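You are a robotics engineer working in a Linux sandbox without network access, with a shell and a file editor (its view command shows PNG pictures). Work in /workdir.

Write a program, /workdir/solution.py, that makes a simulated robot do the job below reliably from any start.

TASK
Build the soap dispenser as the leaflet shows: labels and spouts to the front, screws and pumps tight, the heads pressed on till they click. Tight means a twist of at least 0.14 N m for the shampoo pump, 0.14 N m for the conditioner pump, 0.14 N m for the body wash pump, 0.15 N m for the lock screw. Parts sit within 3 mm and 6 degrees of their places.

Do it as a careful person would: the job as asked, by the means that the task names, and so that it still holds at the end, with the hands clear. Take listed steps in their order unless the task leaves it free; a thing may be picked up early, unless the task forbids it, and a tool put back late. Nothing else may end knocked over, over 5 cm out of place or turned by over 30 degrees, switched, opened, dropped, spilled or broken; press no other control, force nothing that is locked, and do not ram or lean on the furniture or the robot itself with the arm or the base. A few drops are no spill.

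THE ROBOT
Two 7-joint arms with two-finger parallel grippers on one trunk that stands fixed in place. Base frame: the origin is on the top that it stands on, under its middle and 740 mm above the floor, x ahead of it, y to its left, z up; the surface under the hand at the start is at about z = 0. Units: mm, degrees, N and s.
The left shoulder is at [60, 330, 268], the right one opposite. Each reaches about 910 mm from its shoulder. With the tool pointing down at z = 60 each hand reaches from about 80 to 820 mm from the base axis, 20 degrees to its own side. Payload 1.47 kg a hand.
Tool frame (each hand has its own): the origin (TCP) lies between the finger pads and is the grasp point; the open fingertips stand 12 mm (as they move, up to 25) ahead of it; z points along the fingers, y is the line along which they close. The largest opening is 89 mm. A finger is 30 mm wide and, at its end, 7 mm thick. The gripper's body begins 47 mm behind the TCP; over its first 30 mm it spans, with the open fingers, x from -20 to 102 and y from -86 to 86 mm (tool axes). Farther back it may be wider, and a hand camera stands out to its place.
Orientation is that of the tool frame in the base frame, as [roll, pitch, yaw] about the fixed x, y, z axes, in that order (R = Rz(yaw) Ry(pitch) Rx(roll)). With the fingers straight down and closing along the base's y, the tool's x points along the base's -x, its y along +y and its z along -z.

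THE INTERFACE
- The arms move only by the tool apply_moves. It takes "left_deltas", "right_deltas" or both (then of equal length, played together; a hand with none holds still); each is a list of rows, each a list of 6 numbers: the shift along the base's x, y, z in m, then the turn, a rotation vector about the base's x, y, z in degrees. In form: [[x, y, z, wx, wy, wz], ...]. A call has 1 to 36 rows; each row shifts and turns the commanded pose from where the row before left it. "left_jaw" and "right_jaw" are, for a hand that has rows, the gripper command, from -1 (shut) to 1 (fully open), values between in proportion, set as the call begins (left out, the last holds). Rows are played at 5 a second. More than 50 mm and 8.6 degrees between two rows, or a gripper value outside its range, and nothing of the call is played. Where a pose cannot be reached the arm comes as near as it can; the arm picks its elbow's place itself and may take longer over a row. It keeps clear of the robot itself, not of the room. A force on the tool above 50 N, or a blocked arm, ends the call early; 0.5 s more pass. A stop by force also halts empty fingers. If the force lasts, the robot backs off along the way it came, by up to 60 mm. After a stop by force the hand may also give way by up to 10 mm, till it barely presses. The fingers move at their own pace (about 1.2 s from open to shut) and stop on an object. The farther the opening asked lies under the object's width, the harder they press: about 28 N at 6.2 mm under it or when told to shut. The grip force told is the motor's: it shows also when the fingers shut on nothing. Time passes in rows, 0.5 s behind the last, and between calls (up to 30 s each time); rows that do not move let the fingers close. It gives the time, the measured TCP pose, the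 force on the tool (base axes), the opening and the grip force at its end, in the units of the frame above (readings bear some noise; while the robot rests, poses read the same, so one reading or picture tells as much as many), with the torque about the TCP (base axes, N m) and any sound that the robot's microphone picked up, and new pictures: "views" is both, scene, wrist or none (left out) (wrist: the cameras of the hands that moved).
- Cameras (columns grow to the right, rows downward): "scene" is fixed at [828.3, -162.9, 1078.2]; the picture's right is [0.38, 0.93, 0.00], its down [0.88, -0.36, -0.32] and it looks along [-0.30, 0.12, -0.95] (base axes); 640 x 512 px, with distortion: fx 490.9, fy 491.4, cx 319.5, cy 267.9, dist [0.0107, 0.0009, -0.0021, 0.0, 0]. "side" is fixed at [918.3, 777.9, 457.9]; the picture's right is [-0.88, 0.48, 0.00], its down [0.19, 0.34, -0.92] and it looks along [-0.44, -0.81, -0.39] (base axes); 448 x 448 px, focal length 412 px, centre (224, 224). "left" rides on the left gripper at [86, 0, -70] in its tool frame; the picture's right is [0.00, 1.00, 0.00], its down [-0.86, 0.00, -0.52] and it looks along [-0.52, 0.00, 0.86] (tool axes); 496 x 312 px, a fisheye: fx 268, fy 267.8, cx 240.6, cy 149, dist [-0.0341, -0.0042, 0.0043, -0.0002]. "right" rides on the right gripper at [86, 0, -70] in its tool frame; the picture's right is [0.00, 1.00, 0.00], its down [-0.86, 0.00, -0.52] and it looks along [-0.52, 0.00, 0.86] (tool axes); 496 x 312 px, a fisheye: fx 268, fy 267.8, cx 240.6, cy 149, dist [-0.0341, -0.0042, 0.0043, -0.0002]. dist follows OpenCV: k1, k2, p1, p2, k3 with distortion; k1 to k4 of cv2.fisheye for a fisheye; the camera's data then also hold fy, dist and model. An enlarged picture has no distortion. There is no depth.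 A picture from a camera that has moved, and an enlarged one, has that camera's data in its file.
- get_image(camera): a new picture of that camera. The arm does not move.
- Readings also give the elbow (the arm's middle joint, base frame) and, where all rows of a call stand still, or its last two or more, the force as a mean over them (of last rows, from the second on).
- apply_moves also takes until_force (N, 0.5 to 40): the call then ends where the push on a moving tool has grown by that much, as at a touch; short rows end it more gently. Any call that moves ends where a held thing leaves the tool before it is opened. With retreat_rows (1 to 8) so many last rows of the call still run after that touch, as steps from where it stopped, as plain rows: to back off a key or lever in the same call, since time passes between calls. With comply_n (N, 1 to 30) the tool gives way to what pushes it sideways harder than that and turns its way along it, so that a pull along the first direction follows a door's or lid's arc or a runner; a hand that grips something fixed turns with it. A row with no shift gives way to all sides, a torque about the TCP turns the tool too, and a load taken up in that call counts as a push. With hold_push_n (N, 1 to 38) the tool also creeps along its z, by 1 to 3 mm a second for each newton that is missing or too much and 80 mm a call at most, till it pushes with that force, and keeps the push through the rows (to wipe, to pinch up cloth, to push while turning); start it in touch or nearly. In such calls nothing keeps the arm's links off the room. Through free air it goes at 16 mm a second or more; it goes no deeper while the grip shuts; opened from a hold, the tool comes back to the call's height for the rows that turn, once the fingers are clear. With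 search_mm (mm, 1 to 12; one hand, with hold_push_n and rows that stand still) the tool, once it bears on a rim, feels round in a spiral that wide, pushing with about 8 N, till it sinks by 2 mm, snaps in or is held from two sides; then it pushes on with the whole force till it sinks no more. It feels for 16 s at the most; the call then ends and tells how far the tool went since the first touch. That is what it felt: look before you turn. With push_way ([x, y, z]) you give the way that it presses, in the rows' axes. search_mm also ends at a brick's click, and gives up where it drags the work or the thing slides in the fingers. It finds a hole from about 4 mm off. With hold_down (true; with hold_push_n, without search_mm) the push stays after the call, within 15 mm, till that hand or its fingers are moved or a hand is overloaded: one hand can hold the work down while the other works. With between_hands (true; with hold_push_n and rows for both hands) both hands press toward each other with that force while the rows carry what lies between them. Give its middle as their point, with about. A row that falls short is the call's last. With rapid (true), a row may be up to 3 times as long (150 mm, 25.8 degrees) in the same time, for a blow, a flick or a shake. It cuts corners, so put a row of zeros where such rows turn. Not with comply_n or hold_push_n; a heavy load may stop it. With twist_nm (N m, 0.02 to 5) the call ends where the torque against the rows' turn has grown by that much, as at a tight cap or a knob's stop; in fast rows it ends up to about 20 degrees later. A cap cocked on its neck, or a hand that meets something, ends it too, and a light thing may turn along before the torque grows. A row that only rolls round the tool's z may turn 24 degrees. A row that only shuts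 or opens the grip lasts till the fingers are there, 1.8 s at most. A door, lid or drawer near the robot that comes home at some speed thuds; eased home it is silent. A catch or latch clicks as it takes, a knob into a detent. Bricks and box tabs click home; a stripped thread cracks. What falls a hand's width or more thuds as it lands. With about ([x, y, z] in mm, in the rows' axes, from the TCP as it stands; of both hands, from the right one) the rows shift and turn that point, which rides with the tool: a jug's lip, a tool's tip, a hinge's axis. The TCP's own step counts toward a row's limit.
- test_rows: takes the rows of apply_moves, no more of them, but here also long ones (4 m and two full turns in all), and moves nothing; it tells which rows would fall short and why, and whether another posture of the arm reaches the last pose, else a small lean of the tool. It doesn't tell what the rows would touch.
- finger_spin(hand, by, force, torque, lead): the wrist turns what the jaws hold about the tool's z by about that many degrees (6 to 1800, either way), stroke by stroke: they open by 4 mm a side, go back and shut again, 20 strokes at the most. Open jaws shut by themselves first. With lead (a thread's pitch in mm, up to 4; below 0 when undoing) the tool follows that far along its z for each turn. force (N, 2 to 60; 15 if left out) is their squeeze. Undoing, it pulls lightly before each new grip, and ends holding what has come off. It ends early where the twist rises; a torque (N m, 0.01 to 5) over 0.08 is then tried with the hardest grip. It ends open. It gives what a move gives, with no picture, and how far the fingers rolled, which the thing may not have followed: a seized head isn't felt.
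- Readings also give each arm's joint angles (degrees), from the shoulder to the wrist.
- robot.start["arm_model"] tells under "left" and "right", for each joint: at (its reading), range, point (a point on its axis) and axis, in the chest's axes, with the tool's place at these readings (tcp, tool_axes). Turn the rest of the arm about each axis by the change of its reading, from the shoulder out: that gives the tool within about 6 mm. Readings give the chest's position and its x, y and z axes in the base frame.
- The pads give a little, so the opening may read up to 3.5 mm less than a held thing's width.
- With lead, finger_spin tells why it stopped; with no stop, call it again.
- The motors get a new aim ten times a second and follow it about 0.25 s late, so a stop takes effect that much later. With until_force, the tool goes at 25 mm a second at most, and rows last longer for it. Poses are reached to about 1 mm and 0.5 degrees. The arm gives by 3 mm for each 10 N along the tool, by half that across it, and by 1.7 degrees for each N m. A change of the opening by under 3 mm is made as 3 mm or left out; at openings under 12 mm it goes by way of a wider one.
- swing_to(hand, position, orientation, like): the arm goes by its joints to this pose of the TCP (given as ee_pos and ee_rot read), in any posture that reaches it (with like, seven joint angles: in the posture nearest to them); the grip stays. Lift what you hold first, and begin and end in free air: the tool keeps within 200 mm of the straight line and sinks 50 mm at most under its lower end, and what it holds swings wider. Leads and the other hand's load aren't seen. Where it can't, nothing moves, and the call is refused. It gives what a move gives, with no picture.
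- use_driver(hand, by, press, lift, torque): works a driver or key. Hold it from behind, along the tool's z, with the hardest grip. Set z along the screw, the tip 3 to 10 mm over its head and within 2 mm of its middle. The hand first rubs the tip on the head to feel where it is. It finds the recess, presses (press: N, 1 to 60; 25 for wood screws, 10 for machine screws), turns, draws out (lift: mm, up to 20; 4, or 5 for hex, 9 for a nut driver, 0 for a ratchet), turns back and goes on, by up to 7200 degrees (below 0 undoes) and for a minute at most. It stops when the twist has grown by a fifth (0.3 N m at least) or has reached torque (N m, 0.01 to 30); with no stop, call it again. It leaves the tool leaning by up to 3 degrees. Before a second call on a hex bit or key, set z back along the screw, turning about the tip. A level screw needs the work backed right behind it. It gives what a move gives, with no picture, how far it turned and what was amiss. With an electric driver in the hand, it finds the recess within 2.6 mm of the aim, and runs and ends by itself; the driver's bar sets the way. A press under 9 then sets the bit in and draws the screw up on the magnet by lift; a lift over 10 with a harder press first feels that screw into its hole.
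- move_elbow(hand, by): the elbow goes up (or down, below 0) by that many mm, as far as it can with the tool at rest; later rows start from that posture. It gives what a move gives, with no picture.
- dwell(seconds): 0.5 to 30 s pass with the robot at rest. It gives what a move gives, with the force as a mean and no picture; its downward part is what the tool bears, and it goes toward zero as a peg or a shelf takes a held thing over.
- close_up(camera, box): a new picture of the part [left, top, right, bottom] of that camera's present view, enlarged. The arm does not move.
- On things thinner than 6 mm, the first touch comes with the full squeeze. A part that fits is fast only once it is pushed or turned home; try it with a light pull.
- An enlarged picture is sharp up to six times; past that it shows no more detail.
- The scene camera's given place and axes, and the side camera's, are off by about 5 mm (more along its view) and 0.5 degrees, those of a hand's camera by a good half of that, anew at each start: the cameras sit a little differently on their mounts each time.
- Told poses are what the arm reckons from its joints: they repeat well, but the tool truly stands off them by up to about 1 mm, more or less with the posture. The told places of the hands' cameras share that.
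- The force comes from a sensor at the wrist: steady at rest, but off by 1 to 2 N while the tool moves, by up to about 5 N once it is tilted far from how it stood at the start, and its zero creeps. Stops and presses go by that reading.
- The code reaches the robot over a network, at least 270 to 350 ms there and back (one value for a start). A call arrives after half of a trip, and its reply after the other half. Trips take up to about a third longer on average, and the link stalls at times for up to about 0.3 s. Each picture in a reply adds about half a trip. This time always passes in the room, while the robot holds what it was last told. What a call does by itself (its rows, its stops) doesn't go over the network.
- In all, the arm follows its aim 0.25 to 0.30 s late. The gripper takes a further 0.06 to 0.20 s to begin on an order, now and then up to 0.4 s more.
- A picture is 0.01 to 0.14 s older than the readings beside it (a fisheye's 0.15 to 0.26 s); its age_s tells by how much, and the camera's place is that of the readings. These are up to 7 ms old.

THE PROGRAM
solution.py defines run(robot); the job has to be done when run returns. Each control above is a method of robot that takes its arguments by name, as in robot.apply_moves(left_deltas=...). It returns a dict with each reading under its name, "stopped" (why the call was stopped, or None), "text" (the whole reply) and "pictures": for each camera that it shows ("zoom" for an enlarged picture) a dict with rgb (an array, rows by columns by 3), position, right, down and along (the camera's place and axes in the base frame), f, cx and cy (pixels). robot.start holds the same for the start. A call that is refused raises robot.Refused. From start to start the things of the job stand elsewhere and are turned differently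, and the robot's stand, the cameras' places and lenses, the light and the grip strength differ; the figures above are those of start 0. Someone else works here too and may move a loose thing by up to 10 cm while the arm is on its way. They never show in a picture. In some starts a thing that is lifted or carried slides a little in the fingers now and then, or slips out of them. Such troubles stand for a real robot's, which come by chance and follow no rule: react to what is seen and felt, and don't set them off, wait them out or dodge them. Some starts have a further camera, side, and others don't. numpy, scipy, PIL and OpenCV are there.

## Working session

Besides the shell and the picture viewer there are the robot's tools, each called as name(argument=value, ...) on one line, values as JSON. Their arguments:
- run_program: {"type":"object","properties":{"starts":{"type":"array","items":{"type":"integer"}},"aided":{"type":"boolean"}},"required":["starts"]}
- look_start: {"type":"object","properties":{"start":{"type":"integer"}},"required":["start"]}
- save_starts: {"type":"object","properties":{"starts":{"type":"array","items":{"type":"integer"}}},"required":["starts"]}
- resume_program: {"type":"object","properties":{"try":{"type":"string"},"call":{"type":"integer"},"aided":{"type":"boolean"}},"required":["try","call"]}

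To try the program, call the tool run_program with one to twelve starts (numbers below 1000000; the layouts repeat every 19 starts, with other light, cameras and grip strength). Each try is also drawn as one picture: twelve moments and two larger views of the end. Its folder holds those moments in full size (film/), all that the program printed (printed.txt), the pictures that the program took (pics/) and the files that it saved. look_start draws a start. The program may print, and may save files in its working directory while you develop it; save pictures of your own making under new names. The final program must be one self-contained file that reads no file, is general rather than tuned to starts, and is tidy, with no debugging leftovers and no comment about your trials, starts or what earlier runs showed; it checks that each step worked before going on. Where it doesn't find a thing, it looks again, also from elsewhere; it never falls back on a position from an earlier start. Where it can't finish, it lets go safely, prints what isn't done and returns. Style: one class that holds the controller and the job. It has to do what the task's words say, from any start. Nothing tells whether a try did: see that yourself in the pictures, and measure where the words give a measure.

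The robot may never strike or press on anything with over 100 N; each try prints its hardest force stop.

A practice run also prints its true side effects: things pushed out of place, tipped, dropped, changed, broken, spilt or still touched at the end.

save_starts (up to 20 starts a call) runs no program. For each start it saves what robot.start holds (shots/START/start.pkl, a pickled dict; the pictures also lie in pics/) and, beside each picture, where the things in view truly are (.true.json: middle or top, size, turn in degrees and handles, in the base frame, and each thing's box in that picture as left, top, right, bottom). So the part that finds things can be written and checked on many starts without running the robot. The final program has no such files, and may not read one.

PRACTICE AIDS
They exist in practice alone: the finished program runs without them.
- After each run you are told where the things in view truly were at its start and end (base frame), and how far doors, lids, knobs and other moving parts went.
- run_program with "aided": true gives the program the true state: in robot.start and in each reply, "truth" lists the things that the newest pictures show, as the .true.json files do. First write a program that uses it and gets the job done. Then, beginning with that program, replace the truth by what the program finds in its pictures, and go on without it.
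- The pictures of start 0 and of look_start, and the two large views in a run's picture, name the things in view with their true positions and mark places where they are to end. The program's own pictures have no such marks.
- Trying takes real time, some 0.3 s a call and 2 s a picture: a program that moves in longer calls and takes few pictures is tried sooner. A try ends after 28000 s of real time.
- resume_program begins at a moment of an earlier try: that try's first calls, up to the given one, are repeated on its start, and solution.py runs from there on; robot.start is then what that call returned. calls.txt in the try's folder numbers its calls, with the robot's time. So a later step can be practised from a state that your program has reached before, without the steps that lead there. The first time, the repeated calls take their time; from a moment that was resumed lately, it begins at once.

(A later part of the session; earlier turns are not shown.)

```bash
cd /workdir; cat src/e_robot.py | sed -n 520,1000p
```

```text
    def plan(self, name, seats):
        """How to carry a part to one of its equal seats, setting it aside to grip it anew if need be.

        Gives the hand, the hold, the part's pose for it, where to carry it, and whether that is aside.
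        """
        kind, reliefs = kind_of(name), self.reliefs(name)
        options = [(hand, hold) for hand in SIDES for hold in holds(kind)]
        takes, starts = self.strains(name, options, turned(self.places[name], HANDLING[kind].period), reliefs)
        costs, goals = self.strains(name, options, seats, reliefs)
        extras = np.array([hold.cost for _, hold in options])
        costs, aside = costs + extras, np.zeros(len(options), bool)
        if kind != "pump":  # a lying flask or screw is first stood up
            costs[[lean_of(hold.pose) < 155 for _, hold in options]] = np.inf
        if (takes + costs).min() == np.inf and takes.min() < np.inf:
            useful = np.flatnonzero((takes + extras <= np.sort(takes + extras)[:10].max()) & (takes < np.inf)
                                    | (costs < np.inf) | (extras < 0.5))
            options, starts, goals = ([each[index] for index in useful] for each in (options, starts, goals))
            takes, extras, costs, aside = (each[useful] for each in (takes, extras, costs, aside))
            spare = [self.strains(name, options, poses, reliefs) for poses in self.spare_places(name)]
            table = np.array([strains + apart(poses[0], self.places[name]) / 800 for strains, poses in spare])
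            table = table.reshape(-1, len(options))
            for _ in range(2):
                via = table + (table + costs).min(1, keepdims=True) + extras + 20
                for index in np.flatnonzero(via.min(0, initial=np.inf) < costs):
                    place = via[:, index].argmin()
                    costs[index], goals[index], aside[index] = via[place, index], spare[place][1][index], True
        best = np.argmin(takes + costs)
        self.note("plan", name, options[best], takes[best], costs[best], starts[best], goals[best], aside[best])
        if takes[best] + costs[best] == np.inf:
            raise Failed(f"there is no way to grip the {name}")
        hand, hold = options[best]
        if strain(hand, starts[best] @ hold.pose, opening_for(hold.width), 35, reliefs) < takes[best] + 0.3:
            hold = hold._replace(opening=opening_for(hold.width))
        return hand, hold, starts[best], goals[best], aside[best]

    # ---- taking and placing

    def approach(self, name, seats, span):
        """Brings the hand that suits over a part and measures it within span; gives the score and the plan."""
        hand, hold, pose, goal, aside = self.plan(name, seats)
        self.places[name], model, tool = pose, model_of(name), pose @ hold.pose
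        over = apply(pose, surface(model))[:, 2].max() + 25 - apply(tool, surface(gripper(hold.opening)))[:, 2].min()
        self.travel(hand, shift(z=over) @ tool, hold.opening)
        spin = 0 if HANDLING[kind_of(name)].period == 30 and upright(pose) else 5
        score = self.measure([self.look(hand, (model, pose), margin=11)], name, (span, span, 0, 0, 0, spin))
        return score * (apart(pose, self.places[name]) < 4), (hand, hold, over, goal, aside)

    def take(self, name, target, seat):
        """Picks a part up so that it can go to its seat, a pose in the target's frame."""
        frame = self.pose_of(target)
        seats = turned(frame @ seat, HANDLING[kind_of(name)].period)
        stray = not upright(self.places[name]) or name in SCREWS and self.places[name][2, 3] < 50
        score, plan = (0, None) if stray else self.approach(name, seats, 8)
        if score < CLEAR:
            if name in LONG_PARTS:  # moved along itself, it would look much the same from so near
                self.seek(self.overview(), name)
            self.examine(name)
            for _ in range(3):
                if name in SCREWS and not upright(self.places[name]) and self.hemmed_in(name):
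                    self.shove(name)
            plan = self.approach(name, seats, 1.5)[1]
        hand, hold, over, goal, aside = plan
        tool = self.places[name] @ hold.pose
        self.reach(hand, shift(z=over - 3) @ tool, shift(z=over - 18) @ tool, step=15, rest=0)
        if self.lower(hand, shift(z=3) @ tool, 6, step=5, beyond=0) > 3 or self.lower(hand, tool, 3, 1, beyond=0) > 2.5:
            raise Failed(f"the fingers met something over the {name}")
        self.jaws(hand, 0)
        if not self.grips(hand, hold.width):
            raise Failed(f"the fingers did not close on the {name}")
        origin = self.places.pop(name)
        self.load = Load(hand, name, inv(self.tools[hand]) @ origin, hold.width, origin,
                         *((None, goal) if aside else (target, inv(frame) @ goal)))
        if not self.rise(hand, 20, step=5, until_force=7):
            self.move(hand, tool, step=2)
            self.places[name] = origin
            self.let_go()
            raise Failed(f"the {name} does not come free")
        if HANDLING[kind_of(name)].depth > 30:
            self.rise(hand, HANDLING[kind_of(name)].depth - 10)

    def shove(self, name):
        """Pushes a lying screw with one finger, sideways or back, to where it can be gripped."""
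        reliefs, pose, hand = self.reliefs(name), self.places[name], self.nearer_hand(self.places["pump tray"])
        options = [(np.inf, None, None, None, None)]
        for spin, distance, aside in product(range(0, 181, 15), (15, 30, 45), (0, -1, 1, -2, 2)):
            frame = flat(*(pose @ inv(LYING["screw"]))[:3, 3], yaw_of(self.places["pump tray"]) + spin)
            if ground(reliefs[0], apply(frame, [[x, 0, 0] for x in range(distance + 5)])).max() > frame[2, 3] + 1:
                continue
            rear = apply(inv(frame) @ pose, surface(SCREW))[:, 0].min() - 5
            ways = []
            for gap, side, way, pitch, roll in product((14, 28), (-1, 1), (-1, 1), (0, 15, 30), (0, 15)):
                finger = turn(x=-roll * side) @ grasp((0, -side * (gap + 7) / 2, 0), 90 - 90 * way, -way * pitch, gap, way * CORNER)
                start, end = (frame @ shift(rear + x, aside, 8.4) @ finger for x in (-3, distance))
                ways.append((sum(strain(hand, tool, gap, 30, reliefs) for tool in (start, end)), gap, start, end))
            cost, *way = min(ways, key=lambda each: each[0])
            push = shift(*distance * frame[:3, 0])
            if cost < np.inf:
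                options.append((cost + min(self.ease(name, push @ pose, reliefs), 20) - distance / 30 + abs(aside) / 4,
                                *way, push))
        cost, gap, start, end, push = min(options, key=lambda option: option[0])
        self.note("shove", cost, hand, gap, start, end)
        if cost == np.inf:
            raise Failed(f"there is no way to free the {name}")
        self.travel(hand, shift(z=35) @ start, gap)
        if self.lower(hand, start, 3, step=3, beyond=0) < 3:
            self.move(hand, shift(z=self.tools[hand][2, 3] - start[2, 3]) @ end, step=3, until_force=8)
        self.rise(hand, 30)
        self.places[name] = push @ pose
        self.examine(name)

    def tool_for(self, pose):
        """The tool's pose that brings the held part to this pose."""
        return pose @ inv(self.load.grip)

    def held(self):
        return model_of(self.load.name), self.tools[self.load.hand] @ self.load.grip

    def destination(self):
        return self.pose_of(self.load.target) @ self.load.place if self.load.target else self.load.place

    def let_go(self):
        """Opens the hand that holds a part and takes it up; tells which hand that is."""
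        hand, width, self.load = self.load.hand, self.load.width, None
        self.jaws(hand, opening_for(width))
        self.rise(hand, 45)
        return hand

    def set_down(self, place):
        """Stands or lays the held part on a free place."""
        hand, name = self.load[:2]
        self.travel(hand, self.tool_for(shift(z=40) @ place))
        self.check_load(self.look(hand, self.held(), margin=15), widely=True)
        self.reach(hand, self.tool_for(shift(z=8) @ place), step=10, rest=0)
        if self.lower(hand, self.tool_for(place), 2.5, step=1.0, beyond=4) > 6:
            raise Failed(f"the {name} met something as it was set down")
        self.places[name] = place
        self.let_go()

    def align(self, depth):
        """Brings the held part close over its seat; gives the tool's pose for that seat."""
        hand, target = self.load.hand, self.load.target
        self.travel(hand, self.tool_for(shift(z=depth + 35) @ self.destination()))
        view = self.look(hand, self.held(), (STAND, self.places["stand"]), margin=12)
        self.check_load(view, widely=True)
        self.expect([view], "stand", (6, 6, 0, 0, 0, 2))
        goal = self.tool_for(self.destination())
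        self.reach(hand, shift(z=depth + 30) @ goal, shift(z=depth + 14) @ goal, step=10, rest=0)
        if self.lower(hand, shift(z=min(depth + 4, 26)) @ goal, step=5, beyond=0) > 4:
            raise Stuck(f"the {self.load.name} met something over its place")
        view = self.look(hand, self.held(), (model_of(self.load.name), self.destination()), margin=14)
        self.check_load(view, widely=False)
        self.measure([view], target, (1.5, 1.5, 0, 0, 0, 0.5 if target == "stand" else 0))
        return self.tool_for(self.destination())

    def peck_in(self, goal, within):
        """Lowers the held part till the tool is this near its goal, trying round about where it catches."""
        centre, spots, catch = np.zeros(3), list(PECKS), -np.inf
        while spots:
            spot = centre + 0.9 * np.array(spots.pop(0))
            short = self.peck(self.load.hand, goal, spot, 1.8 * (catch > 0))
            self.note("short", self.load.name, spot[:2], round(short, 1))
            if short < within:
                return True
            if short < catch - 3:  # through one hole and on the rim of the next
                centre, spots = spot, PECKS[1:]
            catch = short if catch < 0 else min(catch, short)
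        return False

    def rub_in(self, goal, within):
        """Lowers the held part till the tool is this near its goal, feeling round under a push where it catches."""
        hand, depth = self.load.hand, HANDLING[kind_of(self.load.name)].depth
        for spin in (0, -1, 1):
            aim = self.tool_for(goal @ self.load.grip @ turn(z=spin))
            self.move(hand, shift(z=depth + 3) @ aim, step=3, rest=1)
            if self.lower(hand, aim, 3, step=1.0) > within:
                self.play(hand, np.zeros((3, 6)), hold_push_n=8, search_mm=3, push_way=DOWN)
            self.note("short", self.load.name, np.array([spin, 0.0]), round(self.reading(hand)[2, 3] - goal[2, 3], 1))
            if self.reading(hand)[2, 3] - goal[2, 3] < within:
                return True
            self.rise(hand, 8, step=3)
        return False

    def slip_on(self, goal, drop):
        """Feels how high a held head stands beside its socket, then for where it drops lower than that."""
        rim = self.peck(self.load.hand, goal, (0, 5.5, 0), 0)
        self.note("rim", round(rim, 1))
        self.rise(self.load.hand, 3, step=3)
        return self.peck_in(goal, rim - drop)

    def draw_in(self, push, force, hinge, tilt):
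        """Draws the held part against a side of its seat and tilts it about a hinge in its own frame."""
        hand = self.load.hand
        self.move(hand, shift(*push) @ self.tools[hand], step=1.0, until_force=force)
        level = stepped(self.tools[hand], self.held()[1] @ hinge, (0, 0, 0, *tilt))
        return any(self.move(hand, level, rate=2, until_force=4) for _ in range(2))

    def tip_in(self, goal, within):
        """Dips one edge or corner of the held part into its seat, draws it against the sides and lays it flat."""
        hand, name, grip, width = self.load[:4]
        (angle, edge, way, slope, end), reliefs = TIPPING[name], self.reliefs()
        rim = goal @ grip @ shift(z=HANDLING[name].depth)
        lengthwise, crosswise = rim[:3, 0], rim[:3, 1]

        def tipped(side, along, height):
            return self.tool_for(rim @ shift(end + along - slope, side * (edge + 4 * way), height)
                                 @ turn(x=-side * angle) @ turn(y=slope) @ shift(-end, -side * edge))

        def effort(side):
            tool = tipped(side, 0, 4)
            return (min(strain(hand, tool, round(width), 5, reliefs), 50)
                    + np.linalg.norm(arm_line(hand, tool)[0] - shoulder(hand)) / 200)

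        side = min((-1, 1), key=effort)
        corner = shift(end, side * edge)
        for along, past in ((0, 2.7), (-1.3, 3.3), (1.3, 3.3), (-2.6, 4), (2.6, 4), (0, 4.5)):
            self.move(hand, tipped(side, along, 4), step=3)
            short = self.lower(hand, tipped(side, along, -4.5), 3, step=1.0, beyond=0)
            self.note("dipped", name, side, along, round(short, 1))
            inside = short < 2.3
            if inside and slope:
                inside = self.draw_in((slope + past - along) * lengthwise, 2.5, corner, (0, -slope, 0))
                along = (self.held()[1] - rim)[:3, 3] @ lengthwise - 0.5
            if inside and self.draw_in(-side * way * (3.2 + past) * crosswise, 8, corner, (side * angle, 0, 0)):
                short = self.lower(hand, shift(*along * lengthwise) @ goal, 5)
                self.note("short", name, np.array([along, 0.0]), round(short, 1))
                if short < within:
                    return True
            self.rise(hand, rim[2, 3] + 3 - apply(self.held()[1], surface(model_of(name)))[:, 2].min(), step=3)
        return False

    def insert(self, depth):
        """Brings the held part into its seat, which it enters by this depth."""
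        kind = kind_of(self.load.name)
        way_in = {"grid": self.tip_in, "yoke": self.tip_in, "flask": self.rub_in, "head": self.slip_on}.get(kind, self.peck_in)
        if not way_in(self.align(depth), HANDLING[kind].within):
            raise Stuck(f"the {self.load.name} does not go into its place")

    def fetch(self, name, target, seat):
        """Gets a part into a hand in a grip that takes it to its seat."""
        for _ in range(5):
            if not self.load:
                if kind_of(name) == "flask" and upright(self.places[name]):
                    self.face_front(name)
                self.take(name, target, seat)
            if self.load.target:
                return
            self.set_down(self.load.place)
        raise Failed(f"the {name} does not come into the right grip")

    def release(self):
        """Leaves the held part in its seat; tells which hand held it."""
        self.mounted[self.load.name] = inv(self.places["stand"]) @ self.destination()
        return self.let_go()

    def confirm(self, hand, name):
        """Makes sure that a part sits in its seat."""
        seat, kind = self.mounted[name], kind_of(name)
        view = self.look(hand, (model_of(name), self.pose_of(name)), margin=10)
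        score = self.measure([view], name, (3, 3, 2, 0, 0, 0 if HANDLING[kind].period == 30 else 20 if kind == "head" else 3))
        self.note("seated", name, round(score, 2), inv(seat) @ self.mounted[name])
        if score < SURE + 0.1 or differ(self.mounted[name], seat, 6, 6):
            self.places[name] = self.places["stand"] @ self.mounted.pop(name)
            self.examine(name)
            if differ(self.places[name], self.places["stand"] @ seat, 4.5, 6):
                raise Stuck(f"the {name} does not sit in its place")
            del self.places[name]
        self.mounted[name] = seat

    # ---- the steps

    def mount(self, name, seat, target="stand"):
        """Puts a part into its seat, a pose in the target's frame."""
        self.fetch(name, target, seat)
        self.insert(HANDLING[kind_of(name)].depth)
        self.confirm(self.release(), name)

    def set_screw(self, name):
        """Puts a screw into the free post that is farther from the screws' tray."""
        if not self.load and name not in self.places:
            self.find_screws()
        seats = [shift(side * POST_X, 0, SCREW_SET - POST_TOP) for side in (-1, 1)]
        seat = max((seat for seat in seats if all(apart(self.mounted["yoke"] @ seat, self.mounted[screw]) > 20
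                                                  for screw in SCREWS if screw in self.mounted)),
                   key=lambda seat: apart(self.pose_of("yoke") @ seat, shift(*shoulder(self.nearer_hand(self.places["pump tray"])))))
        self.mount(name, seat, "yoke")

    def spin(self, hand, left, first):
        """Turns a pump that has so far left to go, gently at first; tells whether it resists the twist."""
        stopped = self.call("finger_spin", hand=hand, by=1150, lead=float(np.clip(left / 3, 0.1, PUMP_LEAD)),
                            force=15 if first else 60, torque=TIGHT)["stopped"] or ""
        self.tools[hand] = self.reading(hand)
        reached = re.search(r"about ([\d.]+) N m", stopped)
        return float(reached[1]) >= FIRM if reached else "torque asked" in stopped

    def wring(self, hand, left, first):
        """Turns a screw that has so far left to go, with the fingertips just over the yoke; tells whether it resists."""
        width, stroke = HANDLING["screw"].width, SCREW_LEAD * 220 / 360
        self.lower(hand, shift(z=-left) @ self.tools[hand], 3, step=1.0, beyond=4)
        self.rise(hand, 0.8)
        for count in range(round(left / stroke) + 4):
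            self.jaws(hand, width + 5.5)
            back = 11 if count else 6
            self.play(hand, [(0, 0, stroke / back, 0, 0, 20)] * back)
            self.jaws(hand, 0)
            if not self.grips(hand, width):
                raise Failed("the fingers did not close on the screw")
            if not self.play(hand, [(0, 0, -stroke / 11, 0, 0, -20)] * 11, twist_nm=FIRM):
                firm = "torque" in self.state["stopped"]
                self.play(hand, [(0, 0, 0, 0, 0, -8)] * 4, twist_nm=FIRM)  # on till the pads slip on the head
                return firm
        return False

    def upright_hand(self, name, hold):
        """The hand that best reaches a mounted part from straight above."""
        pose, reliefs = self.pose_of(name), self.reliefs(name)
        return min(SIDES, key=lambda hand: strain(hand, flat(*pose[:3, 3], bearing(hand, pose)) @ hold.pose,
                                                  hold.opening, 30, reliefs))

    def sight(self, hand, name, hold):
        """Measures the stand and a screw or pump in it from two sides; gives the tool's pose to hold that."""
        views = []
        for spin in (-65, 0):
            pose = self.pose_of(name)
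            self.travel(hand, flat(*pose[:3, 3] + [0, 0, 45], bearing(hand, pose) + spin) @ hold.pose, hold.opening)
            if not views:
                self.expect([self.look(hand, (STAND, self.places["stand"]), margin=10)], "stand", (6, 6, 0, 0, 0, 3))
            views.append(self.look(hand, (model_of(name)[1:], self.pose_of(name)), margin=12))
        self.expect(views, name, (3, 3, 7, 0, 0, 0))
        return flat(*self.pose_of(name)[:3, 3], bearing(hand, pose)) @ hold.pose

    def tighten(self, name, tight, twist):
        """Turns a screw or a pump with the fingers till its foot is down at this height and it resists."""
        hold = min(holds(kind_of(name)), key=lambda each: each.pose[2, 2])
        hand, firm = self.upright_hand(name, hold), False
        for count in range(6):
            tool = self.sight(hand, name, hold)
            left = self.mounted[name][2, 3] - tight
            self.note("left", name, round(left, 1), firm)
            if firm and left < 2:
                self.mounted[name][2, 3] = tight
                return
            self.reach(hand, shift(z=40) @ tool, shift(z=30) @ tool, rest=0)
            if self.lower(hand, tool, step=4, beyond=0) > 3:
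                raise Failed(f"the fingers met something over the {name}")
            firm = twist(hand, max(left, 0), count == 0)
            self.mounted[name][2, 3] = max(tight, self.mounted[name][2, 3] + self.tools[hand][2, 3] - tool[2, 3])
            self.jaws(hand, hold.opening)
            self.rise(hand, 45)
        raise Stuck(f"the {name} does not turn tight")

    def fasten(self, name):
        """Turns a screw tight in its post."""
        if name not in self.mounted:
            self.set_screw(name)
        self.tighten(name, SCREW_TIGHT, self.wring)

    def fit_pump(self, colour):
        """Screws a pump into its flask."""
        name = f"{colour} pump"
        if name not in self.mounted:
            self.mount(name, shift(z=PUMP_SET - PLATE), f"{colour} flask")
        self.tighten(name, PUMP_TIGHT, self.spin)

    def press_top(self, name, force):
        """Presses on a head with the fingertips, which stand a little apart to keep it level."""
        hold = Hold(grasp((0, 0, 23), 0, 0, 12), 12, 12, 0)
        hand, pose = self.upright_hand(name, hold), self.pose_of(name)
        tool = flat(*pose[:3, 3], bearing(hand, pose)) @ hold.pose
        self.travel(hand, shift(z=35) @ tool, hold.opening)
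        self.reach(hand, shift(z=SOCKET) @ tool, step=10)
        self.press(hand, force)
        self.reach(hand, shift(z=35) @ tool, step=10)
        self.confirm(hand, name)

    def press_head(self, colour):
        """Presses a head on its pump with the spout to the front: in the grip and, if need be, from above."""
        name, pump = f"{colour} head", f"{colour} pump"
        if name not in self.mounted:
            self.mounted[pump] = shift(*self.mounted[pump][:3, 3])
            self.fetch(name, pump, flat(0, 0, STEM_TOP - SOCKET, -90))
            self.clicked = False
            self.insert(SOCKET)
            self.press(self.load.hand, 30)
            self.confirm(self.release(), name)
        for force in (32, 40):
            if not self.clicked:
                self.press_top(name, force)
        if not self.clicked:
            raise Stuck(f"the {name} does not click")

    def steps(self):
        """The steps in the leaflet's order."""
        yield Step(1, "finding the parts", None, self.survey)
        yield Step(2, "the drip pan", "pan", partial(self.mount, "pan", shift(0, PAN_Y, PLATE)))
        yield Step(3, "the drip grid", "grid", partial(self.mount, "grid", shift(0, PAN_Y, PLATE + PAN_FLOOR)))
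        for k, colour in enumerate(COLOURS):
            pocket = shift((k - 1) * POCKET_PITCH, POCKET_Y, PLATE)
            yield Step(4, f"the {colour} flask", f"{colour} flask", partial(self.mount, f"{colour} flask", pocket))
        yield Step(5, "the yoke", "yoke", partial(self.mount, "yoke", shift(0, POCKET_Y, POST_TOP)))
        for screw in SCREWS:
            yield Step(6.1, f"the {screw}", screw, partial(self.set_screw, screw))
        for screw in SCREWS:
            yield Step(6.2, f"tightening the {screw}", screw, partial(self.fasten, screw))
        for colour in COLOURS:
            yield Step(7, f"the {colour} pump", f"{colour} pump", partial(self.fit_pump, colour))
        for colour in COLOURS:
            yield Step(8, f"the {colour} head", f"{colour} head", partial(self.press_head, colour))

    def withdraw(self):
        """Takes the hands up from whatever they were at."""
        self.call("dwell", seconds=0.5)
        for hand in SIDES:
            self.tools[hand] = self.reading(hand)
            if not (self.load and self.load.hand == hand) and self.state[f"{hand}_gripper_force"] > 5:
                self.jaws(hand, opening_for(self.gap(hand)))
            if self.tools[hand][2, 3] < 260:
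                self.rise(hand, 25, step=5, until_force=8)

    def recover(self, needed):
        """Looks over the table anew for all that is loose, and above all for the part that is needed."""
        views = self.overview()
        for name in PARTS:
            if name in self.places and name != needed:
                self.locate(views, name)
        if needed in SCREWS:
            self.places.pop(needed, None)
        elif needed not in self.mounted and not self.load:
            self.seek(views, needed)

    def attempt(self, step, lost):
        """Does a step, trying again where it goes wrong; tells whether it is done."""
        for attempt in range(ATTEMPTS):
            try:
                if attempt:
                    self.withdraw()
                if lost and step.part:
                    self.recover(step.part)
                step.action()
                return True
            except (Failed, self.robot.Refused) as failure:
                print(f"{step.what}: {failure}")
                self.note("FAILED", step.what, failure)
                lost = not isinstance(failure, Stuck)
        return False

    def clear(self):
        """Puts back what a hand still holds, and takes the hands aside."""
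        try:
            self.withdraw()
            if self.load:
                self.set_down(self.load.origin)
            for hand in SIDES:
                self.park(hand)
        except (Failed, self.robot.Refused) as failure:
            print(f"clearing the hands: {failure}")

    def build(self):
        steps, failures = list(self.steps()), Counter()
        while steps:
            step = min((step for step in steps if step.stage == steps[0].stage),
                       key=lambda step: (failures[step.what], self.hemmed_in(step.part)))
            if failures[step.what] == ROUNDS:
                break
            if self.attempt(step, lost=failures[step.what] > 0):
                steps.remove(step)
                continue
            failures[step.what] += 1
            self.clear()
            if self.load:
                break
        self.clear()
        print("Not done: " + ", ".join(step.what for step in steps) if steps else "The dispenser is built.")


def run(robot):
    Builder(robot).build()
```

```bash
cd /workdir; cat src/c_parts.py; cat src/a_geom.py
```

```text
# ---------------------------------------------------------------- the parts

TRAY_FLOOR = 4.0
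PLATE, POST_TOP, PAN_FLOOR, NECK_TOP, STEM_TOP = 10.0, 115.0, 4.0, 126.0, 139.0
POCKET_Y, POCKET_PITCH, POST_X, PAN_Y = 20.0, 62.0, 104.0, -34.0
COLOURS = ("orange", "green", "blue")  # from left to right, as on the leaflet
CHROMAS = {"orange": (0.39, -0.48), "green": (-0.37, -0.31), "blue": (-0.40, 0.45), "yellow": (0.22, -1.07)}

# Models stand on z = 0 with their front toward -y; a head's spout points along x.
STAND = (Solid(229.3, 118.9, 1, 0, PLATE, 0, 0.5),
         Solid(179.9, 53.8, 1.5, PLATE, 19.8, 0, POCKET_Y),
         *(Solid(47.3, 47.3, 0.1, PLATE, 19.9, k * POCKET_PITCH, POCKET_Y, "hole") for k in (-1, 0, 1)),
         Solid(177.3, 47.2, 1.5, PLATE, 13, 0, PAN_Y), Solid(171.1, 41.1, 0.1, PLATE, 13, 0, PAN_Y, "hole"),
         *(rod(13.9, PLATE, POST_TOP, k * POST_X, POCKET_Y) for k in (-1, 1)),
         *(rod(6, POST_TOP, POST_TOP, k * POST_X, POCKET_Y, "mark") for k in (-1, 1)))
PAN = (Solid(169.8, 39.8, 2, 0, 14), Solid(164.2, 34.3, 0.1, PAN_FLOOR, 14, 0, 0, "hole"))
GRID = (Solid(161.8, 32, 1.5, 0, 3), Solid(24, 7.7, 1.5, 3, 23),
        *(Solid(4.5, 21.9, 0.1, 3, 3, side * (21.9 + 10.5 * k), 0, "mark") for side in (-1, 1) for k in range(6)))
FLASK = (Solid(45.8, 45.8, 4.9, 0.7, 104.7), rod(24.8, 104.7, NECK_TOP), rod(17.4, NECK_TOP, NECK_TOP, kind="mark"))
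YOKE = (Solid(227.4, 39.7, 8.2, 0, 6), *(rod(27, 0, 6, k * POCKET_PITCH, 0, "hole") for k in (-1, 0, 1)),
        *(rod(7.3, 0, 6, k * POST_X, 0, "hole") for k in (-1, 1)))
SCREW = (rod(5.9, 0.3, 18), rod(9.8, 18, 23.5))
PUMP = (rod(4.2, 0, 82), rod(13, 92, 105), rod(32.8, 105.4, 121.2), rod(30, 123, 123, kind="mark"),
        rod(7.3, 123, 137.5), rod(5, STEM_TOP, STEM_TOP, kind="mark"))
HEAD = (rod(22, 0, 16), rod(19, 17.8, 17.8, kind="mark"), Solid(36, 7.9, 1.5, 12.5, 16, 28, 0))
KEY = (rod(5.6, 0, 94), Solid(55.5, 17.5, 4, 94.3, 110.3))
RIM = (Solid(280, 270, 10, 0, 11.5), Solid(270, 260, 5, TRAY_FLOOR, 11.5, 0, 0, "hole"))
FLASK_TRAY = (*RIM, *(Solid(8, 78, 0.5, TRAY_FLOOR, 14, k * 85) for k in (-1, 1)))
BLOCK, HOLDER = (20, -108), (90, -108)  # where a tray holds the screws and the key
PUMP_TRAY = (*RIM, Solid(171, 38, 1, 111, 116, 0, 105), *(Solid(9, 38, 1, TRAY_FLOOR, 111, k * 81, 105) for k in (-1, 1)),
             Solid(71.8, 22, 2, TRAY_FLOOR, 16, *BLOCK), *(rod(6.6, 16, 16, x, -108, "mark") for x in (-2, 42)),
             Solid(31.7, 31.7, 2, TRAY_FLOOR, 44, *HOLDER))

# Parts on their sides, with their tops toward x and their bulk over the origin.
LYING = {"screw": shift(-11.9, 0, 2.4) @ turn(y=82), "flask": shift(-52.7, 0, 22.9) @ turn(y=90),
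         "pump": shift(-113, 0, 8) @ turn(y=86)}

# Floor: the height at which a part waits. Level: the height of the outline that a search looks
# for. Period: the turn that leaves that outline the same.
Part = namedtuple("Part", "model floor level period colour posture", defaults=(None, np.eye(4)))
PARTS = {"stand": Part(STAND, 0, 14, 360),
         "pump tray": Part(PUMP_TRAY, 0, 11.5, 180), "flask tray": Part(FLASK_TRAY, 0, 11.5, 180),
         "yoke": Part(YOKE, 14, 6, 180), "grid": Part(GRID, TRAY_FLOOR, 3, 180), "pan": Part(PAN, TRAY_FLOOR, 14, 180),
         "key": Part(KEY, TRAY_FLOOR, 110, 180, "yellow"),
         **{f"{colour} flask": Part(FLASK, TRAY_FLOOR, 104, 90, colour) for colour in COLOURS},
         **{f"{colour} pump": Part(PUMP, 11, 122, 0, colour) for colour in COLOURS},
         **{f"{colour} head": Part(HEAD, TRAY_FLOOR, 17, 360, colour) for colour in COLOURS}}
FALLEN = {f"{colour} {kind}": Part(model, TRAY_FLOOR, level, 360, colour, LYING[kind])
          for colour in COLOURS for kind, model, level in (("flask", FLASK, 42), ("pump", PUMP, 16))}
TRAYS = ("pump tray", "flask tray")
FIXTURES = ("stand", *TRAYS)
LONG_PARTS = ("pan", "grid", "yoke")
SCREWS = ("first screw", "second screw")
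TABLE = ((250, 760), (-600, 600))

# The fingers close on this width, with the middle of their ends at this point, turned by one of
# the yaws and leaning by up to pitch. Period: the turn that does not matter to the part's seat.
# Depth: how far the part goes into its seat. Within: so near its seat it is past all it could catch on.
Handling = namedtuple("Handling", "width point yaws pitch period depth within")
HANDLING = {"pan": Handling(2.8, (0, -18.6, 11.5), (0, 180), 10, 180, 3.5, 1.6),
            "grid": Handling(8, (0, 0, 16.5), (0, 180), 10, 180, 10, 3),
            "flask": Handling(46, (0, 0, 69), (0, 180), 12, 360, 10, 3),
            "yoke": Handling(40, (0, 0, 6.2), (0, 180), 0, 180, 21, 4),
            "screw": Handling(9.8, (0, 0, 24.5), (0,), 24, 30, 11.5, 3.5),
            "pump": Handling(33, (0, 0, 115), (0,), 12, 30, 109, 1.9),
            "head": Handling(22, (0, 0, 8.5), (0, -15, 15, 180, 165, 195), 10, 360, 10, 1)}

# Long parts go in tipped by an angle about an edge this far from their middle. The edge is that
# of holes (way 1) or the part's own (way -1). With a slope, the end so far from the middle goes first.
Tipping = namedtuple("Tipping", "angle edge way slope end")
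TIPPING = {"grid": Tipping(12, 16, -1, 4, 81), "yoke": Tipping(20, 13.5, 1, 0, 0)}


def kind_of(name):
    return name.split()[-1]


def model_of(name):
    return SCREW if name in SCREWS else PARTS[name].model


def upright(pose):
    return lean_of(pose) < 45


def turned(pose, period):
    """A pose at all the turns about its upright axis that are a period apart."""
    return [pose @ turn(z=spin) for spin in range(0, 360, period if upright(pose) else 360)]


# ---------------------------------------------------------------- the arms

SIDES = {"left": 1, "right": -1}
CAMERA = shift(86.2, 0, -70.35) @ turn(y=-31.15) @ turn(z=90)  # a hand camera in the tool's frame
POSTURE = [0, -30, -20, 125, -10, 82, 10]  # the joint angles of an arm that waits aside
LONGEST = 640.0  # from a shoulder to its wrist
CORNER = 10.5    # from the middle of a finger's end to the centre of a rounded corner

Hold = namedtuple("Hold", "pose width opening cost")  # the pose is the tool's in a part's frame


def fingertip(gap):
    """How far the fingertips stand ahead of the TCP at an opening."""
    return math.sqrt(55 ** 2 - ((gap - 17) / 2) ** 2) - 29.5


@lru_cache(maxsize=None)
def gripper(gap):
    """The hand in the tool's frame: fingers, links, body, the box on its back and, last, the camera."""
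    tip = fingertip(gap)
    fingers = (Solid(width, depth, 0.1, tip - back, tip - front, 0, side * (gap + depth) / 2) for side in (-1, 1)
               for width, depth, front, back in ((24, 7, 0, 3), (31, 7, 3, 9), (31, 13.5, 9, 45),
                                                 (26, 30, 45, 58), (18, 46, 58, 85)))
    return (*fingers, Solid(52, 104, 12, -80, -47), Solid(64, 104, 16, -115, -80), Solid(76, 104, 20, -150, -115),
            Solid(24, 40, 0.1, -118, -80, -45), Solid(50, 12, 0.1, -130, -88, 60), Solid(34, 28, 0.1, -98, -66, 95))


def opening_for(width):
    return max(round(width + 10), 14)


def grasp(point, yaw, pitch, width, offset=0.0, roll=0.0):
    """The tool's pose with the fingers' ends, or a place this offset from their middle, at a point.

    Rolled, it stands back as far as its lower finger would sink.
    """
    back = abs(math.tan(math.radians(roll))) * (width / 2 + 8)
    return shift(*point) @ downward(yaw) @ turn(x=roll) @ turn(y=pitch) @ shift(-offset, 0, 5 - back - fingertip(width))


@lru_cache(maxsize=None)
def holds(kind):
    """The ways to hold a kind of part."""
    width, point, yaws, steepest = HANDLING[kind][:4]
    pitches = np.linspace(-steepest, steepest, 2 * math.ceil(steepest / 12) + 1)
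    result = [Hold(grasp(point, yaw, pitch, width, offset), width, opening_for(width), (abs(wrap(yaw, 180)) + abs(offset)) / 30)
              for yaw in yaws for pitch in pitches for offset in ((0, -7, 7) if kind == "head" else (0,))]
    if kind in ("flask", "pump"):  # aslant to lift it from its side, or square to turn it round on the floor
        result += [Hold(grasp(np.add(point, (-raised, 0, 0)), yaw, pitch * way, width), width, opening_for(width), 0)
                   for yaw, way in ((0, 1), (180, -1)) for pitch in (38, 45, 52, 75, 90) for raised in (2, 8)]
    if kind == "screw":
        # A lying screw is pinched with the fingers' lower corners: across its head or from end to end.
        head, middle = (8.7, 0, 5.7), (0, 0, 5.7)
        lying = [(head, 180, pitch, width, -CORNER, 0) for pitch in (45, 52)]
        for pitch, side in [(0, 0)] + [(way * pitch, -way) for pitch in (0, 12, 24) for way in (-1, 1)]:
            lying += [(head, yaw, pitch, width, CORNER * side, roll) for yaw in (0, 180) for roll in (0, -9, 9)]
            lying += [(middle, 90 * way + askew, pitch, 24, (CORNER + 3) * side, roll * way)
                      for way in (-1, 1) for askew in (0, -14, 14) for roll in (0, -9)]
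        result += [Hold(inv(LYING[kind]) @ grasp(*grip), grip[3], round(grip[3] + 5),
                        grip[3] / 20 + (abs(grip[5]) + abs(wrap(grip[1], 90))) / 5) for grip in lying]
    return result


def shoulder(hand):
    return np.array([60.0, 330.0 * SIDES[hand], 268.0])


def arm_line(hand, pose):
    """Points along the wrist and the forearm behind the tool; the first is where these two meet."""
    joint, *wrist = apply(pose, [[0, 0, -247], [0, 0, -190], [0, 0, -275]])
    arm = joint - shoulder(hand)
    across = arm - (arm @ pose[:3, 2]) * pose[:3, 2]
    joint = joint - 76 * across / np.linalg.norm(across)
    length = np.linalg.norm(joint - shoulder(hand))
    elbow = (joint + shoulder(hand)) / 2 + [0, 0, 0.4 * math.sqrt(max(LONGEST ** 2 - length ** 2, 0))]
    return np.array([joint, *wrist, *(joint + share * (elbow - joint) for share in (0.3, 0.6))])


def bearing(hand, pose):
    return heading(pose[:3, 3] - shoulder(hand))


def tool_yaw(pose):
    return heading(pose[:, 1]) + 90


def wrist_turn(hand, pose):
    """How far the tool is turned from the middle of the wrist's range."""
    return wrap(tool_yaw(pose) - bearing(hand, pose))


def strain(hand, pose, gap, rise, reliefs):
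    """How awkward it is to come down on a pose from this rise; infinite if the arm cannot.

    The reliefs hold the things round about with a tight, a wide and a broad margin.
    """
    lean, wound = 180 - lean_of(pose), abs(wrist_turn(hand, pose))
    if lean > 55 or wound > 160 - 0.8 * lean:
        return np.inf
    joints = arm_line(hand, pose)
    stretch = max(np.linalg.norm(joints[0] + [0, 0, up] - shoulder(hand)) for up in (0, rise))
    if stretch > LONGEST or headroom(reliefs[2], joints).min() < 55:
        return np.inf
    if joints[0, 2] < 250 and joints[0, 1] * SIDES[hand] < 150:  # so low, the forearm has to stay on its own side
        return np.inf
    forearm = (joints[0] - joints[-1]) / np.linalg.norm(joints[0] - joints[-1])
    if forearm[2] * (forearm @ pose[:3, 2]) - pose[2, 2] < 0.15 * np.linalg.norm(forearm[:2]):  # the wrist would flip over
        return np.inf
    local = surface(gripper(gap))
    points = apply(pose, local)
    tight, wide = headroom(reliefs[0], points), headroom(reliefs[1], points)
    if tight.min() < 0.2 or wide[local[:, 2] < -30].min() < 2.5:
        return np.inf
    return (wound / 115) ** 4 + (lean / 25) ** 2 + (max(stretch - 580, 0) / 50) ** 2 + 0.02 * (wide < 0).sum()
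"""Builds the soap dispenser of the leaflet with two arms.

Every part is a small solid model whose edges are fitted to pictures. The scene camera tells
roughly where things are; the hand cameras, calibrated on the stand, measure each part before it
is gripped, again in the fingers, and the place where it goes. Lengths are mm, angles degrees.
"""
import math
import re
from collections import Counter, namedtuple
from functools import lru_cache, partial
from itertools import product

import cv2
import numpy as np
from scipy.fft import fft2, ifft2
from scipy.optimize import least_squares
from scipy.spatial.transform import Rotation


# ---------------------------------------------------------------- poses (4 x 4 matrices)

def shift(x=0.0, y=0.0, z=0.0):
    pose = np.eye(4)
    pose[:3, 3] = x, y, z
    return pose


def turn(x=0.0, y=0.0, z=0.0):
    pose = np.eye(4)
    pose[:3, :3] = Rotation.from_rotvec([x, y, z], degrees=True).as_matrix()
    return pose


def flat(x, y, z, yaw):
    return shift(x, y, z) @ turn(z=yaw)


def nudge(step):
    """The pose for six numbers: a shift and a rotation vector."""
    return shift(*step[:3]) @ turn(*step[3:])


def inv(pose):
    return np.linalg.inv(pose)


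def apply(pose, points):
    return np.asarray(points, float) @ pose[:3, :3].T + pose[:3, 3]


def heading(vector):
    return math.degrees(math.atan2(vector[1], vector[0]))


def yaw_of(pose):
    return heading(pose[:, 0])


def lean_of(pose):
    return math.degrees(math.acos(np.clip(pose[2, 2], -1, 1)))


def wrap(angle, period=360.0):
    return (angle + period / 2) % period - period / 2


def apart(a, b):
    """The distance of two poses, seen from above."""
    return float(np.linalg.norm(a[:2, 3] - b[:2, 3]))


def differ(a, b, distance, angle):
    error = inv(a) @ b
    return (np.linalg.norm(error[:3, 3]) > distance
            or Rotation.from_matrix(error[:3, :3]).magnitude() > math.radians(angle))


def downward(yaw, pitch=0.0):
    """The tool pointing down with its camera toward yaw; pitch swings the fingers that way."""
    return turn(z=yaw) @ turn(x=180) @ turn(y=pitch)
```

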